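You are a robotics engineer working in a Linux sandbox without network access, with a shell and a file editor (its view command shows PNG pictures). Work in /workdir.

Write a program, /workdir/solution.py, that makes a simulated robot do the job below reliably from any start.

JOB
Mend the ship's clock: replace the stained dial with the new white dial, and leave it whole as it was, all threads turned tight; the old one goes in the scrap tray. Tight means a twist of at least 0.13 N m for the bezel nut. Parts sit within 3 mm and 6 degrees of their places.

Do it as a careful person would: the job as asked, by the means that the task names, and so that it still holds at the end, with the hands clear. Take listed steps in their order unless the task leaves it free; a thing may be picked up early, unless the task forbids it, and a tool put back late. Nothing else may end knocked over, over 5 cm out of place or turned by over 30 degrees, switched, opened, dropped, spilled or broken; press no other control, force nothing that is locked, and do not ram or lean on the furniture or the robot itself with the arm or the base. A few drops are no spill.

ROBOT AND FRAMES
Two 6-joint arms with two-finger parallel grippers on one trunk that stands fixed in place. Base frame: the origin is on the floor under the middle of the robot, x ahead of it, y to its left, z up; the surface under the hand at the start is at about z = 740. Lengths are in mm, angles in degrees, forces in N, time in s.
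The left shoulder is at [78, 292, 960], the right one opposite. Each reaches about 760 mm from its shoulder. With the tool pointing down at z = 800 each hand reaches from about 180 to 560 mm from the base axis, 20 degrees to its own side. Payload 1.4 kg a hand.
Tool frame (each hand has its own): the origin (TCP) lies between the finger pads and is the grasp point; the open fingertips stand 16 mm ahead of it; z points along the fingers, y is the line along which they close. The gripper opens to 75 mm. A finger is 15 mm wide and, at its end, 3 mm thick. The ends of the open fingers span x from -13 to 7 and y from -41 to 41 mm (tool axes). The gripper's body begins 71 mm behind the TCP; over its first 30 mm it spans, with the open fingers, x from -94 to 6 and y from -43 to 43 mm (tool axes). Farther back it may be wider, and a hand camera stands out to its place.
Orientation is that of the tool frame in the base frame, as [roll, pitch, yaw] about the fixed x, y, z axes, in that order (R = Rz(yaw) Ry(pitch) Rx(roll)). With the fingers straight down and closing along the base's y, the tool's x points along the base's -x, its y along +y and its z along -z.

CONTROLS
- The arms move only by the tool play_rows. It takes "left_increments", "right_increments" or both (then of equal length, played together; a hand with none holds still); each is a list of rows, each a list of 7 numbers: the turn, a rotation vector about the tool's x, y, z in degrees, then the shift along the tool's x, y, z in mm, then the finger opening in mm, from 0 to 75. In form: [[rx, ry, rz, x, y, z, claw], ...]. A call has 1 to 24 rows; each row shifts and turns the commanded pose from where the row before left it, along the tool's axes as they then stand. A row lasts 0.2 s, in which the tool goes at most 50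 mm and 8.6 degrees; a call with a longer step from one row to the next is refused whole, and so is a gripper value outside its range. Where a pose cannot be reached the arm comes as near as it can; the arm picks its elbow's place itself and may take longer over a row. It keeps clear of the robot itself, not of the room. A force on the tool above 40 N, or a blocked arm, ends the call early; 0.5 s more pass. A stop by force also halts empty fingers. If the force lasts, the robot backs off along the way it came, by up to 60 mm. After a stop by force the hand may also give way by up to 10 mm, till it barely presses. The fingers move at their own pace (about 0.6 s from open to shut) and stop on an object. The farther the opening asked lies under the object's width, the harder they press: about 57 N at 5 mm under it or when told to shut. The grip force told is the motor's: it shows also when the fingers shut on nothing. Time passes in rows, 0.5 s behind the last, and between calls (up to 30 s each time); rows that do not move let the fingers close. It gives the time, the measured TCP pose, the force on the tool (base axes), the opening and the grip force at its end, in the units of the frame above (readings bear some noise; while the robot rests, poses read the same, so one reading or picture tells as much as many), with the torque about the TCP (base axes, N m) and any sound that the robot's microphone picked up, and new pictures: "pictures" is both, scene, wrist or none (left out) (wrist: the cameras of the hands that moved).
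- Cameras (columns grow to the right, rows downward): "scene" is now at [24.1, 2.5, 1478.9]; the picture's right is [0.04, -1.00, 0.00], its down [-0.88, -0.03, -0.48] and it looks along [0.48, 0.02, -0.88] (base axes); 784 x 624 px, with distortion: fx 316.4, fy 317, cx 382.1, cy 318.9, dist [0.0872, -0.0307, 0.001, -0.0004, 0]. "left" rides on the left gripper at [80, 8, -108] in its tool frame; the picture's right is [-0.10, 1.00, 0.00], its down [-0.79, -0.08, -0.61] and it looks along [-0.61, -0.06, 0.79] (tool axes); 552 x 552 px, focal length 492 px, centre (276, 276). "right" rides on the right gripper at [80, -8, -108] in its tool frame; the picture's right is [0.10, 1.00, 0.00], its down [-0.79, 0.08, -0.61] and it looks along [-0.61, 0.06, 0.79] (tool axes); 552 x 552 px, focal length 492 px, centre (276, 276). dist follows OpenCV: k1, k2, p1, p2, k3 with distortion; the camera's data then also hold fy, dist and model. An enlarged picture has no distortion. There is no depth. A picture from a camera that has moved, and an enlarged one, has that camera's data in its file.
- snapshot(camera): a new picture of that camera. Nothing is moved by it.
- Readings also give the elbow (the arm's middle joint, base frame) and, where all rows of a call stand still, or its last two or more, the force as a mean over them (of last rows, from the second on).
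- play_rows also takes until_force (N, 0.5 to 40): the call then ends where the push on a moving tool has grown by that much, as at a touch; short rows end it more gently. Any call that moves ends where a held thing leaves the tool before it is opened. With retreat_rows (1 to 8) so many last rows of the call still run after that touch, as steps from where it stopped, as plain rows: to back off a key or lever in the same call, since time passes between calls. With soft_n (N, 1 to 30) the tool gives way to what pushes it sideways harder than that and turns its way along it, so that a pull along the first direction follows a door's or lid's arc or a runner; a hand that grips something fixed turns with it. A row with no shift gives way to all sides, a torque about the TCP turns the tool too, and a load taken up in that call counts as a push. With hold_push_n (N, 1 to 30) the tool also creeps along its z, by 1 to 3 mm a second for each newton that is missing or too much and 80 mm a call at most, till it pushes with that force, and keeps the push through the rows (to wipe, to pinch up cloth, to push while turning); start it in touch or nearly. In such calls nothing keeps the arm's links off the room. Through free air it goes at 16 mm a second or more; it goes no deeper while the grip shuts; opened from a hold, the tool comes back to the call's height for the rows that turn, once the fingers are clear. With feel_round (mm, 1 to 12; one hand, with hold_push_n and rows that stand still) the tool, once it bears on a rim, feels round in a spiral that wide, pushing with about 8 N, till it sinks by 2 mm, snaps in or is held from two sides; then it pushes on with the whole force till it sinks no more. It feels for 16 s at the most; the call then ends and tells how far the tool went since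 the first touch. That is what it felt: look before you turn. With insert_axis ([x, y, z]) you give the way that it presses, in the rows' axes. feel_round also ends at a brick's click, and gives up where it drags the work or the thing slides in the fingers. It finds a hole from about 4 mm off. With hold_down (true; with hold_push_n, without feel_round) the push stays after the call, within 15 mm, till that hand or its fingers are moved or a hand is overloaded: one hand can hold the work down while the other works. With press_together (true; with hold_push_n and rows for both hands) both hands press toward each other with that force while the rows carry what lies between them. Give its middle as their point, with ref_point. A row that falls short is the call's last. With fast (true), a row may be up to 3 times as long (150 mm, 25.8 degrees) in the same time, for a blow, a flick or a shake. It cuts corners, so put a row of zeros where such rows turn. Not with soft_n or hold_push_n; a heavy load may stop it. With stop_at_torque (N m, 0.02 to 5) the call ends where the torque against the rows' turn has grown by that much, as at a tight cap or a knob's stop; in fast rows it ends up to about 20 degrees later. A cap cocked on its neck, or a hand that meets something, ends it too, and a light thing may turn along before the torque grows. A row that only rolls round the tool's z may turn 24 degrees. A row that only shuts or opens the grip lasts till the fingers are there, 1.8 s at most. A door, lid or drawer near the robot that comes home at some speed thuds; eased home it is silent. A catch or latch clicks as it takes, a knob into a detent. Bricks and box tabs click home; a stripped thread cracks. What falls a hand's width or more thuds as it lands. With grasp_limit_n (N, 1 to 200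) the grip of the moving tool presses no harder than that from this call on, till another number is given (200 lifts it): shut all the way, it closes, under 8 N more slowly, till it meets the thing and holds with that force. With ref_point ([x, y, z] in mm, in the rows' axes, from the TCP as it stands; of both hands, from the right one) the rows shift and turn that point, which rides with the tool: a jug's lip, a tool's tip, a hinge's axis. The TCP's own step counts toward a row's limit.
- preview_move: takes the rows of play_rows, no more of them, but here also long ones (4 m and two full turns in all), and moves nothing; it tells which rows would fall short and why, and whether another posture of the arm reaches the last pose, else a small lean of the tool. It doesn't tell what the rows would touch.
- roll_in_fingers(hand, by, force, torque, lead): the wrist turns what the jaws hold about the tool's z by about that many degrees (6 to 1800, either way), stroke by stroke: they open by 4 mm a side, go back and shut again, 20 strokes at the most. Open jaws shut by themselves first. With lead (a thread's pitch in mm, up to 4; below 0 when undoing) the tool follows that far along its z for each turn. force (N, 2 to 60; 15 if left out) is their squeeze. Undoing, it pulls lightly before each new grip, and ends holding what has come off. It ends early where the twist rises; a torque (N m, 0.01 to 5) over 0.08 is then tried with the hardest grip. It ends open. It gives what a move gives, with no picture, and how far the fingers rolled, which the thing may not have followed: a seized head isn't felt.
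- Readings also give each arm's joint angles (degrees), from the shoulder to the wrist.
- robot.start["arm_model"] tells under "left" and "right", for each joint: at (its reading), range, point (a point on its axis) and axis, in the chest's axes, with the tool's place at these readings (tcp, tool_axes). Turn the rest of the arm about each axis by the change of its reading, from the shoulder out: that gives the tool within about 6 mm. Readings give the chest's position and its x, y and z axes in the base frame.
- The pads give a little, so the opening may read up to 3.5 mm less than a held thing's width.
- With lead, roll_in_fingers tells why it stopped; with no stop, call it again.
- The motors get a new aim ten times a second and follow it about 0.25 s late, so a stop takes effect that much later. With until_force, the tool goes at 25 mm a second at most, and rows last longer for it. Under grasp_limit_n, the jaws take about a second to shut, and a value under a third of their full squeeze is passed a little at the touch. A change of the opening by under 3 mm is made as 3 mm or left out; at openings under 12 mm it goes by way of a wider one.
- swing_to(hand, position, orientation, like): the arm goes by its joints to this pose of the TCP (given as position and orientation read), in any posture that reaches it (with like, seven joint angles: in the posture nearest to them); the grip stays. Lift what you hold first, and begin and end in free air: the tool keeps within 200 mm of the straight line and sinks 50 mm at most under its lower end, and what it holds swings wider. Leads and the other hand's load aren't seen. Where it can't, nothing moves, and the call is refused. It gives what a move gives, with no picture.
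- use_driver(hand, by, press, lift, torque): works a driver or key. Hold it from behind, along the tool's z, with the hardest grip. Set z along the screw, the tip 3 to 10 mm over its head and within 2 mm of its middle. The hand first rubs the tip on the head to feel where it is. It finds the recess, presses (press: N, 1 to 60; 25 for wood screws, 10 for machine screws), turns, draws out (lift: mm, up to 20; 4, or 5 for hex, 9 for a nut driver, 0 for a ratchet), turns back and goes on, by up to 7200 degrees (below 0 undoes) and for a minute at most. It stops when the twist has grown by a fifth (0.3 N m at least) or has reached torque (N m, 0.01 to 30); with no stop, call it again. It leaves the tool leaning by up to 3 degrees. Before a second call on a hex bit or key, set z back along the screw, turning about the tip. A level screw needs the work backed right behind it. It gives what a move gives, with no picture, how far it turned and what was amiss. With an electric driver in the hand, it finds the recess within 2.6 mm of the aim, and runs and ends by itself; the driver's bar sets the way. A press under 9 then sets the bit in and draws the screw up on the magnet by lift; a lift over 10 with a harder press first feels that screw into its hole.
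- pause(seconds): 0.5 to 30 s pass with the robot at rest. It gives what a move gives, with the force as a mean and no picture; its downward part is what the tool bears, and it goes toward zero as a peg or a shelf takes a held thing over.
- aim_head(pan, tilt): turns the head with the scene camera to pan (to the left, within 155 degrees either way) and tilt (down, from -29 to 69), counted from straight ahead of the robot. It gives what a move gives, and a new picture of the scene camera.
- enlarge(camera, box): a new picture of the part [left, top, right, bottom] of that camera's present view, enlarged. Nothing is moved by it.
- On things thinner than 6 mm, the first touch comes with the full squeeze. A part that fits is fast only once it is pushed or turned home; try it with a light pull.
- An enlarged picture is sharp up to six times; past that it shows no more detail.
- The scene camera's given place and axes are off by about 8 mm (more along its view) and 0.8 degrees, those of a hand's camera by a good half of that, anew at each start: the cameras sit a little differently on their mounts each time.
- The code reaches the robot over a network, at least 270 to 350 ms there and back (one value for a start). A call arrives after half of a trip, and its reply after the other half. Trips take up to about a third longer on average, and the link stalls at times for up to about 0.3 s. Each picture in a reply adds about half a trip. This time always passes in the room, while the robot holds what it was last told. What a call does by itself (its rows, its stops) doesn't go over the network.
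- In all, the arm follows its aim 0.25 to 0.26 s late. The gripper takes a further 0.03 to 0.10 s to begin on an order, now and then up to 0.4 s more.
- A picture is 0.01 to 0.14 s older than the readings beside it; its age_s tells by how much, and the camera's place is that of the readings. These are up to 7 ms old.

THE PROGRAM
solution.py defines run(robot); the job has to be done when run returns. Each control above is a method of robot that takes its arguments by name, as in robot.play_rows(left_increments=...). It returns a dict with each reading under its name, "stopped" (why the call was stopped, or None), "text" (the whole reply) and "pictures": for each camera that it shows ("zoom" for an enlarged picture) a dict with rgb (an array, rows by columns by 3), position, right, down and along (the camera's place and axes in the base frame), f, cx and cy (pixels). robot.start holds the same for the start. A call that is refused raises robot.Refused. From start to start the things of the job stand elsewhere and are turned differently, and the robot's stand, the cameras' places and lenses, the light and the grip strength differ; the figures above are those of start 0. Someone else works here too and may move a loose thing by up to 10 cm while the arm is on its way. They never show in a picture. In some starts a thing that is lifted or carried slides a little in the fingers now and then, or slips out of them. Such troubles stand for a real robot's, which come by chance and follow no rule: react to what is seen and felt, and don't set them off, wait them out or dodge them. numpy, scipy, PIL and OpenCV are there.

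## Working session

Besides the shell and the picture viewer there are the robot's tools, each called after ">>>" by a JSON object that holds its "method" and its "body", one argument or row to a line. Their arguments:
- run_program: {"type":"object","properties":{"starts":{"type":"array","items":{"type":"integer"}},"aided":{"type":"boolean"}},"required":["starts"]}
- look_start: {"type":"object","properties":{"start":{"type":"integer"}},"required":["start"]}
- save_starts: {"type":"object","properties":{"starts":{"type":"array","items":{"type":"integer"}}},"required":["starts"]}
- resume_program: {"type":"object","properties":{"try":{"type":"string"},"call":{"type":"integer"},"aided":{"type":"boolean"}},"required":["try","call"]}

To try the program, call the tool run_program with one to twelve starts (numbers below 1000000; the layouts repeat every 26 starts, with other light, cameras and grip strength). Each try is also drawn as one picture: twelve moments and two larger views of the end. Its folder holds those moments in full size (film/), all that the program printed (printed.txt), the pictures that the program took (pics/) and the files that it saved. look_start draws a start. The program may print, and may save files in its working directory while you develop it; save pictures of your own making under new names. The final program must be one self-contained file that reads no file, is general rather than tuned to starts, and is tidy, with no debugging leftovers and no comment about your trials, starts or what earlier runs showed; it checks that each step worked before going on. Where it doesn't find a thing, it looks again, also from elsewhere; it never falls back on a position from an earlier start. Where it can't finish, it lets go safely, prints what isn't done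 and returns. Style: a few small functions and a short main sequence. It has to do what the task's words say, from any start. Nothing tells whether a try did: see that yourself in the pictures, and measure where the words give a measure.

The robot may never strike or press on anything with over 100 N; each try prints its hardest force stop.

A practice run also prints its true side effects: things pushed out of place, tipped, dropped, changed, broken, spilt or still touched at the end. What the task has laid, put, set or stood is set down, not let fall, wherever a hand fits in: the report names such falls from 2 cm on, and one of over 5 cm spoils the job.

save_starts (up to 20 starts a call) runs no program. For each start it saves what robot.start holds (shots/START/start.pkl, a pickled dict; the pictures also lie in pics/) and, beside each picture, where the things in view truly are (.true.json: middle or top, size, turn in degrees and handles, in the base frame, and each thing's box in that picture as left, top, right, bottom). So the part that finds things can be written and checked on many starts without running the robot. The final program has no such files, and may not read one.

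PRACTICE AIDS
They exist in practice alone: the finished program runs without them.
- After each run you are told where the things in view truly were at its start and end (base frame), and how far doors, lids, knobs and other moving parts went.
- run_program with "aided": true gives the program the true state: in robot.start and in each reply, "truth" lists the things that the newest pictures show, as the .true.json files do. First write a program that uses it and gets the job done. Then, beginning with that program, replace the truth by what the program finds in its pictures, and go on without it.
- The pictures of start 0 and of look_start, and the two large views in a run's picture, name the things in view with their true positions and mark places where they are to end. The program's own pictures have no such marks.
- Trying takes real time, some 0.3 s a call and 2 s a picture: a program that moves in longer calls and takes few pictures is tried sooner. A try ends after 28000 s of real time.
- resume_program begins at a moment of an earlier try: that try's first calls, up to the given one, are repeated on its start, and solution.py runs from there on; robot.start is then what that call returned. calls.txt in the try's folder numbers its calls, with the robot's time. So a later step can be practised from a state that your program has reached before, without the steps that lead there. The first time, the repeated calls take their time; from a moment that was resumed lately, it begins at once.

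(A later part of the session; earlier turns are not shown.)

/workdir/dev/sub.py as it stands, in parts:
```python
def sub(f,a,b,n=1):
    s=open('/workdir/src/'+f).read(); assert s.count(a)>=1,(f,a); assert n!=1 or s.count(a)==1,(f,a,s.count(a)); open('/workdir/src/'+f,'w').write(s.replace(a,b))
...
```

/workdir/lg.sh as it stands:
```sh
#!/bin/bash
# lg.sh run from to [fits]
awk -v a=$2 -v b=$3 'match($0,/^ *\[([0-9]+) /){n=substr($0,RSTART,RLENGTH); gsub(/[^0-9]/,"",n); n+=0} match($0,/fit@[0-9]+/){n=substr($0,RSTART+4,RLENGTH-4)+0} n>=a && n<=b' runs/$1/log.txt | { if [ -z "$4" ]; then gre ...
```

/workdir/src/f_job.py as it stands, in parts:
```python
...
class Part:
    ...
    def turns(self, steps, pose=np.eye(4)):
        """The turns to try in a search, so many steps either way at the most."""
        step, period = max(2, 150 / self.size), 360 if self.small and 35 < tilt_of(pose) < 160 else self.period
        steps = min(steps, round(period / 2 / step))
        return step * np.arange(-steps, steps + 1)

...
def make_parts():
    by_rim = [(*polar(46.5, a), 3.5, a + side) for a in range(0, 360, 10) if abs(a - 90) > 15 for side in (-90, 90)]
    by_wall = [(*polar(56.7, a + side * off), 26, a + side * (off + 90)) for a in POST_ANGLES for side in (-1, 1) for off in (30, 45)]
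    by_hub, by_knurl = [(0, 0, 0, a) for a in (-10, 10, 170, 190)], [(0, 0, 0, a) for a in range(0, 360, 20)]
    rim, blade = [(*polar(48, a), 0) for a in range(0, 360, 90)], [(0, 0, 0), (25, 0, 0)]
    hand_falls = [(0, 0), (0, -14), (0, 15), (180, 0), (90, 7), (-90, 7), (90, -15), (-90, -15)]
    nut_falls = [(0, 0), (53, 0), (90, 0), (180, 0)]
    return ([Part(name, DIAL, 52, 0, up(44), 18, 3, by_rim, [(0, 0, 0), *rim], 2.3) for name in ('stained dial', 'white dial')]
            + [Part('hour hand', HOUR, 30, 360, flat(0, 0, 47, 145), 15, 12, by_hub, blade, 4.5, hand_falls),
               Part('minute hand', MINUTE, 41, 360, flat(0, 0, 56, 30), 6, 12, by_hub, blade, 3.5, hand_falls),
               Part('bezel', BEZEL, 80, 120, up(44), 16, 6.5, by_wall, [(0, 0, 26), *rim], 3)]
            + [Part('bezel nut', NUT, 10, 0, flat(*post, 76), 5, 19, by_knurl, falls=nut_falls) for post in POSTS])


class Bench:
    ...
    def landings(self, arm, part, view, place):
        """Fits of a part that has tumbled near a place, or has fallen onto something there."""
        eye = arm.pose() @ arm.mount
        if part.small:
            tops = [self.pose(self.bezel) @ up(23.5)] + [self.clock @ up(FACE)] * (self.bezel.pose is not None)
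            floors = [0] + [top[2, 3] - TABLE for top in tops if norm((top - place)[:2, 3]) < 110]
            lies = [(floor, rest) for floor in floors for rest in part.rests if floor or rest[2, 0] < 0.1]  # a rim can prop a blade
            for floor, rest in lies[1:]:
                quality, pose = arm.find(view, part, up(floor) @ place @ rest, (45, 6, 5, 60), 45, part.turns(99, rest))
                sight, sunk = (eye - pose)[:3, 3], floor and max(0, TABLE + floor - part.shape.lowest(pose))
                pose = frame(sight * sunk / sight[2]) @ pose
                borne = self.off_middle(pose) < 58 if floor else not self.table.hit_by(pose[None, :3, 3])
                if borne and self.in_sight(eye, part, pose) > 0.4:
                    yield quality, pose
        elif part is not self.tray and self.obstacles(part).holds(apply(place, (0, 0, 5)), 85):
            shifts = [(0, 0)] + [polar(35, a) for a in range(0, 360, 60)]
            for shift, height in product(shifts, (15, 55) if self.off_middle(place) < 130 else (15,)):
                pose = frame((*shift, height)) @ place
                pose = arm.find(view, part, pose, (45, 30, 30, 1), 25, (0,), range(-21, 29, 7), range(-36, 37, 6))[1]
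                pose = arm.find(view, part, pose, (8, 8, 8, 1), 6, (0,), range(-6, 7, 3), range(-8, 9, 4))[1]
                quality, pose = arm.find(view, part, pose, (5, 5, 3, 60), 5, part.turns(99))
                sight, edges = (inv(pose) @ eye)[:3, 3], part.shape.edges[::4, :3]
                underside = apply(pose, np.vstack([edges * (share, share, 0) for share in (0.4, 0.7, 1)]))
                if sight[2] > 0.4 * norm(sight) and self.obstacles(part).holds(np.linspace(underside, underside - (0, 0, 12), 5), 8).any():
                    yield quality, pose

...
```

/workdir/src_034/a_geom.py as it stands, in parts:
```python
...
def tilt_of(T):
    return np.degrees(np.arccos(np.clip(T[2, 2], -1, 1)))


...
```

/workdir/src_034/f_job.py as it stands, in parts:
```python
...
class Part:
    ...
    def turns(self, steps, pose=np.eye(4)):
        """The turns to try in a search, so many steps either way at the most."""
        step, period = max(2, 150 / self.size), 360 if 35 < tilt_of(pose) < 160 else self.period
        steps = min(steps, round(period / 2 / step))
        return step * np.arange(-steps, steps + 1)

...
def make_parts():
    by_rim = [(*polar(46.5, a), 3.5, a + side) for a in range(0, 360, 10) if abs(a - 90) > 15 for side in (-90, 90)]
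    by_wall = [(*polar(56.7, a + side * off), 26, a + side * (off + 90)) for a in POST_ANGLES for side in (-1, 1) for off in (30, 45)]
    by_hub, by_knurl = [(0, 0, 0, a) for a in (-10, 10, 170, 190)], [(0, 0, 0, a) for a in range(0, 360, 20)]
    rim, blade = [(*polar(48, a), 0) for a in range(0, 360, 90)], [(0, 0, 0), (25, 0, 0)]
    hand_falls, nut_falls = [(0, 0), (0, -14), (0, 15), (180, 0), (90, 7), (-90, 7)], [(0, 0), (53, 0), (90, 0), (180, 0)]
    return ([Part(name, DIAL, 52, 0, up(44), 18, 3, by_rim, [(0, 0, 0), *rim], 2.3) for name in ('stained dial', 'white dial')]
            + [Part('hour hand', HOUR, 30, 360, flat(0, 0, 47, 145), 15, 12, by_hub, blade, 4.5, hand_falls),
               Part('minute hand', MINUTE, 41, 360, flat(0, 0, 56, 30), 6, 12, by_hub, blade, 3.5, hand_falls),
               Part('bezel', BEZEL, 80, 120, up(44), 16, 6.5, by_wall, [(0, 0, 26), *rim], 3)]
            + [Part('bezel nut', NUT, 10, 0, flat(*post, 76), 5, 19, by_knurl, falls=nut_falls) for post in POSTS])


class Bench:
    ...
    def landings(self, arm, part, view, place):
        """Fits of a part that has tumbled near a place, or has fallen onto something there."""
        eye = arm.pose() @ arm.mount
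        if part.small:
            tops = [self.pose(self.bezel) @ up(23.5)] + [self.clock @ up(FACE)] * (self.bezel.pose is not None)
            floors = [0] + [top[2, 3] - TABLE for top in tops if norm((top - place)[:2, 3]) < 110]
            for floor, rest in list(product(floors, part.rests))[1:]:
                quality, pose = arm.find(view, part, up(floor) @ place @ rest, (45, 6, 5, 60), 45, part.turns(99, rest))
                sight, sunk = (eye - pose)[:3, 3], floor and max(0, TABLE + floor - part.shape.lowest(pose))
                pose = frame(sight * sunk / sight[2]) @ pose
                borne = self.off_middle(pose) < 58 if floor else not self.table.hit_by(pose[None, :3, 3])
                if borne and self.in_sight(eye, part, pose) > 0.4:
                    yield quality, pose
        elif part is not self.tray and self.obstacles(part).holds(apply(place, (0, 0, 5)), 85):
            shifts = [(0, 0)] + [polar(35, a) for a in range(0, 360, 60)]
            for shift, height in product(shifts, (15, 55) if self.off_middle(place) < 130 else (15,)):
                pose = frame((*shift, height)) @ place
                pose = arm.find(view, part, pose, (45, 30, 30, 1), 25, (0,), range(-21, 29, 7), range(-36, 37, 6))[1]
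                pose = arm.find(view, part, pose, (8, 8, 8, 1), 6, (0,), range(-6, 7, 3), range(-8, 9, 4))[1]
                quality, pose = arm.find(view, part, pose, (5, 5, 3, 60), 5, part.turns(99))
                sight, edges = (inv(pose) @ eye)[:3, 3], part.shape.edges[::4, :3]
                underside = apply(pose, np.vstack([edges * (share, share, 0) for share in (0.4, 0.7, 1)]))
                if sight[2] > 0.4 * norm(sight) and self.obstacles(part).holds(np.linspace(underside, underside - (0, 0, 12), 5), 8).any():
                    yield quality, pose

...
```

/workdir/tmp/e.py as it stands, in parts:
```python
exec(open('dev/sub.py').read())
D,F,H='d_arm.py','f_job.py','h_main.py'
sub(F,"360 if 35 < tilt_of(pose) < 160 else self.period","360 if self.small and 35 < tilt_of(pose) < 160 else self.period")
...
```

```bash
cd /workdir && W=170 ./lg.sh 035_start80 200 330 | head -90; cat dev/x0.py | head -80
```

```text
[200] DROPPED minute hand [398.46 51.82]
dropper: dropped on purpose
[206] gauge minute hand -> None tip [389.44 71.54 139.69] head -34.5 z [4.64 -3.02] aim-read [-0.95 4.34 0.5 ] F [-3.34, 2.18, -1.19] w 74.9 0.1
[209] visit minute hand -> 0.7214169994500521
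[209] SEEK minute hand [379.07 43.85 795.15] yaw 179 tilt 176 ASTRAY [('minute hand', [358, 42, 792], -151, 174)]
[220] touch tip [378.78 45.55 57.08] head -37.3 z [0.89 -4.14] aim-read [-2.84 3.41 -0.23] F [-0.3, -1.2, 0.4] w 0.0 39.2
[230] gauge minute hand -> None tip [389.66 73.19 139.16] head -34.6 z [4.46 -2.99] aim-read [-1.25 3.05 1.29] F [-3.58, 2.3, -0.88] w 74.6 0.1
[233] visit minute hand -> 0.6431919042802727
[236] visit minute hand -> 0.7225045586465919
[236] SEEK minute hand [378.8 47.17 793.75] yaw -177 tilt 175 ASTRAY [('minute hand', [358, 42, 792], -151, 174)]
[236] coax minute hand
[246] touch tip [376.9 45. 54.9] head -41.6 z [-0.14 0.91] aim-read [-3.3 3.06 -3.98] F [2.2, -1.1, 1.7] w 0.0 41.6
[256] gauge minute hand -> None tip [388.79 72.36 138.89] head -34.7 z [4.24 -2.89] aim-read [-0.5 3.68 1.22] F [-3.73, 2.0, -1.19] w 74.9 0.1
[259] visit minute hand -> 0.0
[262] visit minute hand -> 0.741623056507061
[262] SEEK minute hand [374.83 41.15 793.81] yaw 176 tilt 175 ASTRAY [('minute hand', [353, 39, 793], -158, 172)]
[262] coax minute hand
[271] touch tip [373.04 39.85 44.84] head -21.0 z [-0.13 0.7 ] aim-read [-4.32 1.9 -7.21] F [-3.9, 4.0, 3.0] w 23.0 0.0
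[272] take minute hand rel[-2.92 -38.61 -2.87 20.01 -174.5 5.04] h=-0.8 tip [374.59 39.21 45.06] head -21.4 z [0.25 0.57] aim-read [-4.72 3.7 -7.41] F [-0.53, 0.87, 3.19]
[273] lift rows 8 [-2.02 -38.76 11.41 19.73 -173.96 4.58] h=13.7 F [0.3, -1.1, -1.8]
[273] lift minute hand rel[-2.02 -38.76 11.41 19.73 -173.96 4.58] h=13.7 tip [375.31 38.83 59.31] head -21.6 z [-0.24 0.96] aim-read [-0.48 0.97 7.73] F [0.3, -1.1, -1.8]
[279] release minute hand
[281] visit minute hand -> 0.7222306150575157
[281] SEEK minute hand [395.94 356.54 748.3 ] yaw -107 tilt 175 ASTRAY [('minute hand', [388, 332, 753], -82, 168)]
[288] touch tip [394.89 353.3 12.14] head -113.5 z [12.91 26.75] aim-read [-3.46 2.23 0.47] F [-0.2, -0.3, 1.1] w 22.6 0.0
[289] touch tip [396.25 353.51 9.07] head -113.5 z [13.41 27.01] aim-read [-4.76 2.43 -2.33] F [-1.1, 0.8, 1.6] w 22.6 0.1
[290] touch tip [399.04 355.1 8.38] head -113.4 z [13.98 27.7 ] aim-read [-7.46 1.03 -7.43] F [-0.7, 0.4, 5.1] w 22.6 0.0
[291] take minute hand rel[-78.65 265.3 -41.51 120.47 -126.78 1.1 ] h=-39.7 tip [400.12 354.32 8.9 ] head -113.8 z [14.24 27.67] aim-read [-8.46 1.83 -7.93] F [-0.32, -0.
[292] lift rows 8 [-78.27 264.47 -25.17 120.2 -126.19 0.58] h=-23.2 F [0.0, 0.4, -0.6]
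[292] lift minute hand rel[-78.27 264.47 -25.17 120.2 -126.19 0.58] h=-23.2 tip [400.13 353.43 25.24] head -113.6 z [13.59 27.75] aim-read [-0.28 1.8 5.6 ] F [0.0, 0.4, -
dropper: the minute hand is not in the fingers
[303] visit scrap tray -> 0.9439593099342204
[306] visit bezel -> 0.9004852747265082
[308] visit white dial -> 0.944593054761059
[310] visit hour hand -> 0.9635036447109239
[313] visit bezel nut -> 0.9505367821569595
[316] visit bezel nut -> 0.9680514495909478
[318] visit bezel nut -> 0.9628372233837494
[320] visit minute hand -> 0.0
[324] visit minute hand -> 0.0
[326] visit minute hand -> 0.0
[328] visit minute hand -> 0.0
[330] visit minute hand -> 0.0
def begin(robot):
    left, right = Arm(robot, 'left'), Arm(robot, 'right')
    T = robot.start['truth']
    c = np.mean([x['centre'] for x in T if x['name'] == 'bezel nut'], 0)
    clock = flat(c[0], c[1], TABLE, T[0]['yaw'])
    right.move(tips_at((280, -330, 960), 0))
    whole = CASE + BEZEL.raised(44) + DIAL.raised(44)
    for k in range(3): whole = whole + on_post(NUT, k, 76)
    a = bearing(c[:2]-left.base)
    left.move(tips_at((*(c[:2]-polar(70, a)), TABLE+150), a))
    v = left.look(); free = v.free.copy(); left.find_mount(v)
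    v = left.look()
    clock = left.sight(v, whole, clock, (1, .5), 2, 35, [(0,0,0,0,0,0,i,j,k) for i in (-3,0,3) for j in (-3,0,3) for k in (-3,3)], 4)
    left.move(tips_at((*(c[:2]-polar(35, a)), TABLE+110), a))
    clock = left.sight(left.look(), whole, clock)
    say(left.offset, unframe(clock))
    return left, right, clock, whole, a

LAY = {(380, 77): 0, (487, 65): 1, (390, 77): 2, (390, 44): 3, (324, -9): 4, (368, -29): 5, (273, 100): 6, (362, -40): 7, (373, 98): 8, (407, 48): 9, (367, 73): 10, (319, 55): 11, (440, 74): 12, (452, 47): 13, (269, 45): 14, (321, 9): 15, (494, 72): 16, (489, 79): 17, (434, 115): 18, (399, 22): 19, (435, 73): 20, (452, 8): 21, (370, 48): 22, (353, 31): 23, (351, 113): 24, (381, -36): 25}
def layout(robot):
    c = robot.start['truth'][0]['centre']; return LAY[min(LAY, key=lambda k: abs(k[0]-c[0])+abs(k[1]-c[1]))]
```

```bash
cd /workdir && cp -r src src_035 && cp src_034/d_arm.py src/d_arm.py && cp src_034/h_main.py src/h_main.py && cp src_034/f_job.py src/f_job.py && python - <<'E'
exec(open('dev/sub.py').read())
sub('f_job.py',"360 if 35 < tilt_of(pose) < 160 else self.period","360 if self.small and 35 < tilt_of(pose) < 160 else self.period")
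sub('f_job.py',"    hand_falls, nut_falls = [(0, 0), (0, -14), (0, 15), (180, 0), (90, 7), (-90, 7)], [(0, 0), (53, 0), (90, 0), (180, 0)]\n","    hand_falls = [(0, 0), (0, -14), (0, 15), (180, 0), (90, 7), (-90, 7), (90, -15), (-90, -15)]\n    nut_falls = [(0, 0), (53, 0), (90, 0), (180, 0)]\n")
sub('f_job.py',"            for floor, rest in list(product(floors, part.rests))[1:]:\n","            lies = [(floor, rest) for floor in floors for rest in part.rests if floor or rest[2, 0] < 0.1]  # a rim can prop a blade\n            for floor, rest in lies[1:]:\n")
E
diff -r src_034 src; ./build.sh dev/x0.py dev/x2.py && timeout 500 python dev/fake.py 16 6 2>&1 | tail -8; sed -n 250,335p src/f_job.py
```

```text
diff -r src_034/f_job.py src/f_job.py
57c57
<         step, period = max(2, 150 / self.size), 360 if 35 < tilt_of(pose) < 160 else self.period
---
>         step, period = max(2, 150 / self.size), 360 if self.small and 35 < tilt_of(pose) < 160 else self.period
79c79,80
<     hand_falls, nut_falls = [(0, 0), (0, -14), (0, 15), (180, 0), (90, 7), (-90, 7)], [(0, 0), (53, 0), (90, 0), (180, 0)]
---
>     hand_falls = [(0, 0), (0, -14), (0, 15), (180, 0), (90, 7), (-90, 7), (90, -15), (-90, -15)]
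>     nut_falls = [(0, 0), (53, 0), (90, 0), (180, 0)]
224c225,226
<             for floor, rest in list(product(floors, part.rests))[1:]:
---
>             lies = [(floor, rest) for floor in floors for rest in part.rests if floor or rest[2, 0] < 0.1]  # a rim can prop a blade
>             for floor, rest in lies[1:]:
== 16 bezel0 minul8 hourl0 stair24 whitl0 hourl0 minul8 bezel0 bezel24 bezel16 bezel0   calls 290 pics 185 sim 942 cpu 60
== 6 bezel0 minul0 hourr0 stair0 whitl0 hourr0 minul0 bezel0 bezer0 bezel0 bezel0   calls 310 pics 188 sim 975 cpu 24
        usual = arm.find(view, part, place, (45, 6, 1, 60), 45, part.turns(99), (0,) if part.small else (-5, 0, 5, 10))
        usual = usual[0] * (self.in_sight(arm.pose() @ arm.mount, part, usual[1]) > 0.4), usual[1]
        others = [(quality - 0.07, pose) for quality, pose in self.landings(arm, part, view, place)] if usual[0] < 0.78 else []
        quality, pose = max([usual] + others, key=lambda result: result[0])
        if quality > 0.55:
            self.found(arm, part, view, pose, 180)
            part.astray = pose is not usual[1] and (tilt_of(pose) > 5 or pose[2, 3] > TABLE + 12)
        return quality * (quality > 0.55)

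    def gauge(self, arm, part):
        """Look at a part that lies in the clock; returns its pose counted from its home, or None if it is not there."""
        home = self.clock @ part.home
        view = self.view_of(arm, part, home, 8)
        quality, pose = arm.find(view, part, home, (1, 4, 1.5, 20), 4, part.turns(6), (0, 3, 6, 9))
        if quality < 0.55 or norm(pose[:2, 3] - home[:2, 3]) > 4:
            return None
        self.found(arm, part, view, pose, 20)
        off, part.pose, part.astray = inv(home) @ part.pose, None, False
        part.out = float(np.clip(off[2, 3], 0, THREAD)) if part in self.nuts else 0.0
        return off

    def inspect(self, part):
        """Look at how a part sits in the fingers; if the fit is poor, try whether it has slid or tilted."""
        arm = part.arm
        guess = arm.pose() @ part.held
        view = self.view_of(arm, part, guess, 8)
        loose, heights = ((2, 0.1, 1.5, 12), (0,)) if part.small else ((2, 1.5, 4, 6), (0, -3, 3))
        quality, pose = arm.find(view, part, guess, loose, 6, part.turns(6, guess), heights)
        if quality < 0.55:
            slid = arm.find(view, part, guess, (4, 3, 8, 12), 10, part.turns(2), (-8, -4, 0, 4), range(-12, 13, 6))
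            quality, pose = slid if slid[0] > quality + 0.1 else (quality, pose)
        if not part.gripped() or (quality < 0.45 and not part.tumbled()):
            raise Trouble(f'the {part.name} is not in the fingers')
        self.found(arm, part, view, pose, 20)
        part.held = inv(arm.pose()) @ part.pose

    def visit(self, part, place):
        """Bring a hand to where its camera has the freest view of a place, and spot a thing from there."""
        load = next((other for other in self.parts if other.arm), None)
        aside, stands = frame((0, 1.3 * load.held[1, 3] if load else 0, 0)), []
        spread = [flat(*(place[:2, 3] + polar(25, a)), TABLE) for a in (0, 90, 180, 270)]
        for turn, arm in product((0, 45, -45, 80, -80), [load.arm] if load else self.handiest(place)):
            heading = arm.outward(place[:, 3]) + turn
            tool = arm.aloft(tips_at((*(place[:2, 3] - polar(40, heading)), SAFE), heading, 10) @ aside)
            if arm.room(tool) > 1 and not self.table.hit_by(apply(tool, hand_points(75))):
                seen = np.mean([self.in_sight(tool @ arm.mount, part, T) for T in spread]) if part.small else 1
                stands.append((seen - 0.01 * len(stands), arm, tool))
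        if not stands:
            return 0
        _, arm, tool = max(stands, key=lambda stand: stand[0])
        self.retire(arm)
        arm.claw = 0 if load else 75
        arm.travel(tool)
        return self.spot(arm, part, place)

    def strays(self, part, last):
        """The places near a lost part's last one where the scene camera sees something unknown."""
        known = sum((near(other.pose, other.size + 12) for other in self.loose(part)), self.clutter | near(self.clock, 85))
        places = [flat(*PLAN[blob].mean(0)) for blob in blobs(self.survey().things & ~known & near(last, 300))
                  if part.small or blob.sum() * CELL ** 2 > 1200]
        yield from sorted(places, key=lambda place: norm((place - last)[:2, 3]))[:4]

    def in_clock(self, part):
        """Look for a part at its home; tells whether it is there."""
        arm = self.handiest(self.clock)[0]
        self.meet(arm, (3, 3))
        arm.travel(arm.aloft(tips_at(apply(self.clock @ part.home, (0, 0, 0)), arm.outward(self.clock[:, 3]), 5)))
        self.watch(arm)
        return self.gauge(arm, part) is not None

    def search(self, part):
        """Look for a thing at its home, where it last was, on the clock, where the scene camera sees something, and round about.

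        Other edges can pass for a fallen part, so a weak fit of one counts only if there is no better.
        """
        last = part.pose = self.pose(part)
        off, best = norm((last - self.clock)[:2, 3]), (0, last, part.astray)
        if off < 85 and self.in_clock(part):
            return True
        round_about = [frame((*polar(radius, a), 0)) @ last for radius in (80, 150) for a in range(0, 360, 4800 // radius)]
        for place in chain([last], [self.clock] * bool(off < 130), self.strays(part, last), round_about):
            quality = self.visit(part, place)
            if quality > 0.66 * part.astray:
                return True
            best = max(best, (quality, part.pose, part.astray), key=lambda find: find[0])
        quality, part.pose, part.astray = best
```

```bash
cd /workdir && cat src/a_geom.py src/e_table.py src/g_nut.py
```

```text
"""Mend the ship's clock: take it apart, change the dial and build it up again.

The arms' readings are off by millimetres and degrees, so every part is found by fitting its
outline to a hand camera's picture, and each such fit also corrects the joint angles of that arm.
Poses are 4 x 4 matrices in the base frame; lengths are in mm, angles in degrees.
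"""
import re
from functools import lru_cache
from itertools import chain, islice, product

import cv2
import numpy as np
from numpy.linalg import inv, norm
from scipy.ndimage import maximum_filter1d
from scipy.optimize import lsq_linear
from scipy.spatial.transform import Rotation

TABLE = 740.0
TIP = 16.0  # the fingertips stand this far ahead of the TCP


class Trouble(Exception):
    """A step has not worked."""


# ---------------------------------------------------------------- poses

def frame(shift=(0, 0, 0), turn=(0, 0, 0)):
    T = np.eye(4)
    T[:3, :3] = cv2.Rodrigues(np.radians(np.array(turn, float)))[0]
    T[:3, 3] = shift
    return T


def unframe(T):
    return np.r_[T[:3, 3], Rotation.from_matrix(T[:3, :3]).as_rotvec(degrees=True)]


def flat(x, y, z, yaw=0):
    return frame((x, y, z), (0, 0, yaw))


def attitude(T):
    return frame(-T[:3, 3]) @ T


def up(height):
    return frame((0, 0, height))


def apply(T, points):
    return np.asarray(points) @ T[:3, :3].T + T[:3, 3]


def bearing(vector):
    return np.degrees(np.arctan2(vector[1], vector[0]))


def yaw_of(T):
    return bearing(T[:3, 0])


def tilt_of(T):
    return np.degrees(np.arccos(np.clip(T[2, 2], -1, 1)))


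def wrap(angle):
    return (angle + 180) % 360 - 180


def polar(radius, angle):
    return radius * np.array([np.cos(np.radians(angle)), np.sin(np.radians(angle))])


def tips_at(point, heading, lean=0):
    """The tool pose with the fingertips at point, the camera facing heading and the fingers leaning that way."""
    return flat(*point, heading) @ frame(turn=(0, 180 - lean, 0)) @ up(-TIP)


def heading_of(tool):
    return bearing(tool[:3, 1]) - 90


# ---------------------------------------------------------------- the table, as the scene camera sees it

CELL = 2.0
PLAN = np.stack(np.meshgrid(np.arange(150, 850, CELL), np.arange(-450, 600, CELL), TABLE, indexing='ij'), -1)[:, :, 0]
WOOD, WHITE, RED = (0.8, 0.38), (0.34, -0.1), (1.65, 0.42)  # tints, counted from the mat's


def near(pose, radius):
    return norm(PLAN[..., :2] - pose[:2, 3], axis=2) < radius


def margin_of(mask):
    return CELL * cv2.distanceTransform(np.pad(mask, 1).astype(np.uint8), cv2.DIST_L2, 5)[1:-1, 1:-1]


def blobs(mask):
    """The convex hull, as a mask, of each patch of a mask; the largest first."""
    outlines = cv2.findContours(mask.astype(np.uint8), cv2.RETR_EXTERNAL, cv2.CHAIN_APPROX_SIMPLE)[0]
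    for hull in sorted(map(cv2.convexHull, outlines), key=cv2.contourArea, reverse=True)[:30]:
        yield cv2.fillConvexPoly(np.zeros(mask.shape, np.uint8), hull, 1) > 0


class Survey:
    """A plan of the table's colours."""

    def __init__(self, robot, correction):
        self.view = View(robot.enlarge(camera='scene', box=[162, 160, 622, 500])['pictures']['zoom'])
        self.eye = inv(correction @ self.view.camera)
        uv = self.view.pixels(apply(self.eye, PLAN)).astype(np.float32)
        colour = cv2.remap(self.view.colour, uv, None, cv2.INTER_LINEAR, borderMode=cv2.BORDER_REPLICATE)
        tint = colour - np.median(colour[colour[..., 1] < np.percentile(colour[..., 1], 10) + 0.15], 0)
        self.mat, wood, self.red, grey = (norm(tint[..., 1:] - shade, axis=2) < width
                                          for shade, width in (((0, 0), 0.19), (WOOD, 0.17), (RED, 0.6), (WHITE, 0.15)))
        self.white = grey & (tint[..., 0] > 0)
        self.things = cv2.morphologyEx((~self.mat & ~wood).astype(np.uint8), cv2.MORPH_OPEN, np.ones((4, 4))) > 0
        self.area = next(blobs(self.mat))
        self.brass = self.area & (tint[..., 2] > 0.2) & ~self.red & ~wood
        leaflets = [blob for blob in blobs(self.white & ~self.area) if blob.sum() * CELL ** 2 > 15000]
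        self.leaflets = sum(leaflets, np.zeros_like(self.mat))
        self.slope = TABLE + 3 * (margin_of(self.leaflets) - margin_of(~self.leaflets) + 10)

    def disc(self, mask, radius, clear):
        """The place on the table where a mask best fills a disc, and leaves a band empty from clear on."""
        off = CELL * np.hypot(*np.ogrid[-70:71, -70:71])
        inner, band = off < radius, (off > clear) & (off < clear + 15)
        score = cv2.filter2D(mask.astype(np.float32), -1, inner / inner.sum() - band / band.sum(), borderType=cv2.BORDER_CONSTANT)
        if score.max() < 0.25:
            raise Trouble('a thing is not in sight')
        return flat(*PLAN[score > 0.97 * score.max()].mean(0))

    def find(self, shape, guess, turns, span):
        """Fit a thing within span of guess; first roughly, then finely."""
        def moved(x):
            return guess @ flat(x[1], x[2], 0, x[0])
        for turns, span in ((turns, span), (range(-10, 11, 2), 15)):
            guess = moved(locate(self.view, shape, lambda x: self.eye @ moved(x), [200, 50, 50], span, [(t,) for t in turns], 3)[1])
        return guess

    def blueness(self, points):
        col, row = self.view.pixels(apply(self.eye, points)).round().astype(int).T
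        return -self.view.colour[row, col, 2].mean()

    def hit_by(self, points):
        """Whether any point lies in a leaflet or well under the table."""
        cells = np.clip((points[:, :2] - PLAN[0, 0, :2]) / CELL, 0, np.array(self.mat.shape) - 1).astype(int)
        return (np.maximum(self.slope[tuple(cells.T)], TABLE - 15) > points[:, 2]).any()


# ---------------------------------------------------------------- the nuts

HOLD = 6.0  # the fingertips are aimed this far over the foot of a nut that they turn


class Thread:
    """A nut on its stud, and the strokes of the hand that turns it. Way 1 undoes it, way -1 does it up."""

    def __init__(self, bench, nut):
        self.bench, self.nut, self.sag = bench, nut, 0
        place, best = bench.clock @ nut.home, -99
        for lean in (0, 6, 10, 15, 20, 26, 32):
            for arm in bench.handiest(place):
                run = []
                for heading in arm.outward(place[:, 3]) + np.arange(-112, 113, 4) if 228 - 3 * lean > best else ():
                    tool = tips_at(apply(place, (0, 0, HOLD)), heading, lean)
                    run = run + [heading] if bench.allows(arm, nut, tool, 2) else []
                    if len(run) > 15 and 4 * len(run) - 3 * lean > best:
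                        best, self.arm, self.lean, self.ends = 4 * len(run) - 3 * lean, arm, lean, (run[0], run[-1])
        if best == -99:
            raise Trouble('a nut is out of reach')
        self.span = self.ends[1] - self.ends[0]

    def tool(self, heading, height=0):
        height += self.nut.out + HOLD + self.lean / 15 + self.sag
        return tips_at(apply(self.bench.clock @ self.nut.home, (0, 0, height)), heading, self.lean)

    def level(self):
        """Aim higher or lower from now on, if the hand has left its height."""
        miss = apply(self.tool(0, -self.sag) - self.arm.pose(), (0, 0, TIP))[2]
        self.sag = np.clip(self.sag + 0.5 * miss, -8, 8)

    def arc(self, way, height, pace):
        headings = np.linspace(*self.ends[::way], int(self.span / pace) + 2)[1:]
        self.arm.along([self.tool(heading, height) for heading in headings] + [self.tool(headings[-1])])

    def turn(self, way):
        """Grip and turn. A nut near the end of its thread is held down and turned slowly."""
        height, pace = (-4, 12) if self.nut.out > THREAD - 1 else (0, 23)
        self.nut.out = float(np.clip(self.nut.out + way * PITCH * self.span / 360, 0, THREAD))
        self.arm.wait(1, 0)
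        self.arc(way, height, pace)

    def back(self, way):
        self.arm.wait(1, self.nut.opening)
        self.arc(-way, 3, 23)

    def approach(self, heading):
        bench, arm = self.bench, self.arm
        bench.retire(arm)
        arm.claw = self.nut.opening
        arm.travel(self.tool(heading, 28))
        for heights in ((14,), (6, 0)):
            bench.watch(arm)
            for height in heights:
                arm.ease(self.tool(heading, height))
        self.sag = 0.6 * ((arm.aim - arm.read)[2, 3] + 2)

    def comes_off(self, heading):
        """Pull lightly at the gripped nut."""
        arm = self.arm
        arm.go(fast=True)
        before = arm.pose()
        arm.along(self.tool(heading, height) for height in (5, 10, 13, 13))
        arm.go()
        if arm.pose()[2, 3] - before[2, 3] > 4:
            self.nut.arm, self.nut.held = arm, inv(before) @ self.bench.pose(self.nut)
            return True
        arm.along([self.tool(heading)])
        return False

    def undo(self):
        arm = self.arm
        self.approach(self.ends[0])
        for count in range(int(360 * 12 / self.span)):
            self.turn(1)
            if self.nut.out == THREAD and self.comes_off(self.ends[1]):
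                return
            self.back(1)
            arm.go(fast=True)
            if count % 4 == 0:
                self.bench.watch(arm)
            self.level()
        raise Trouble('a nut does not come off')

    def do_up(self):
        arm = self.arm
        self.approach(self.ends[1])
        for count in range(int(360 * 12 / self.span)):
            self.turn(-1)
            self.back(-1)
            if not arm.play(fast=True, grasp_limit_n=30, stop_at_torque=0.14) and self.tighten():
                return self.verify()
            if count % 4 == 0:
                self.bench.watch(arm)
            self.level()
        raise Trouble('a nut does not come tight')

    def rewind(self):
        """Open, and turn back from wherever a stroke has stopped."""
        arm, (last, first) = self.arm, self.ends
        arm.wait(1, self.nut.opening)
        here = last + (heading_of(arm.pose()) - last + 20) % 360 - 20
        arm.along(self.tool(heading) for heading in np.linspace(here, first, 11))
        arm.go(fast=True, grasp_limit_n=200)

    def tighten(self):
        """Take a fresh grip and turn slowly; tells whether the nut has come tight."""
        arm, (last, first) = self.arm, self.ends
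        self.rewind()
        arm.grip(0)
        arm.along(self.tool(heading) for heading in np.arange(first, max(last, first - 110), -5))
        tight = not arm.play(stop_at_torque=0.25) and 'torque' in str(arm.reply['stopped'])
        self.rewind()
        return tight

    def verify(self):
        """See that the tight nut is down on the bezel."""
        bench, arm, nut = self.bench, self.arm, self.nut
        arm.move(up(25) @ arm.pose(), 8)
        nut.out = 0.0
        bench.watch(arm)
        if bench.gauge(arm, nut) is None or nut.out > 3:
            raise Trouble('a nut is not down on the bezel')
        nut.out = 0.0
```

```bash
cd /workdir && cat src/[a-y]_*.py > solution.py && python -c "import ast;ast.parse(open('solution.py').read())" && python -m pyflakes solution.py 2>&1 | head; cp solution.py solution_final_036.py; rm -rf src_036; cp -r src src_036; wc solution.py
```

```text
python3.13: No module named pyflakes
 1605 10253 79633 solution.py
```

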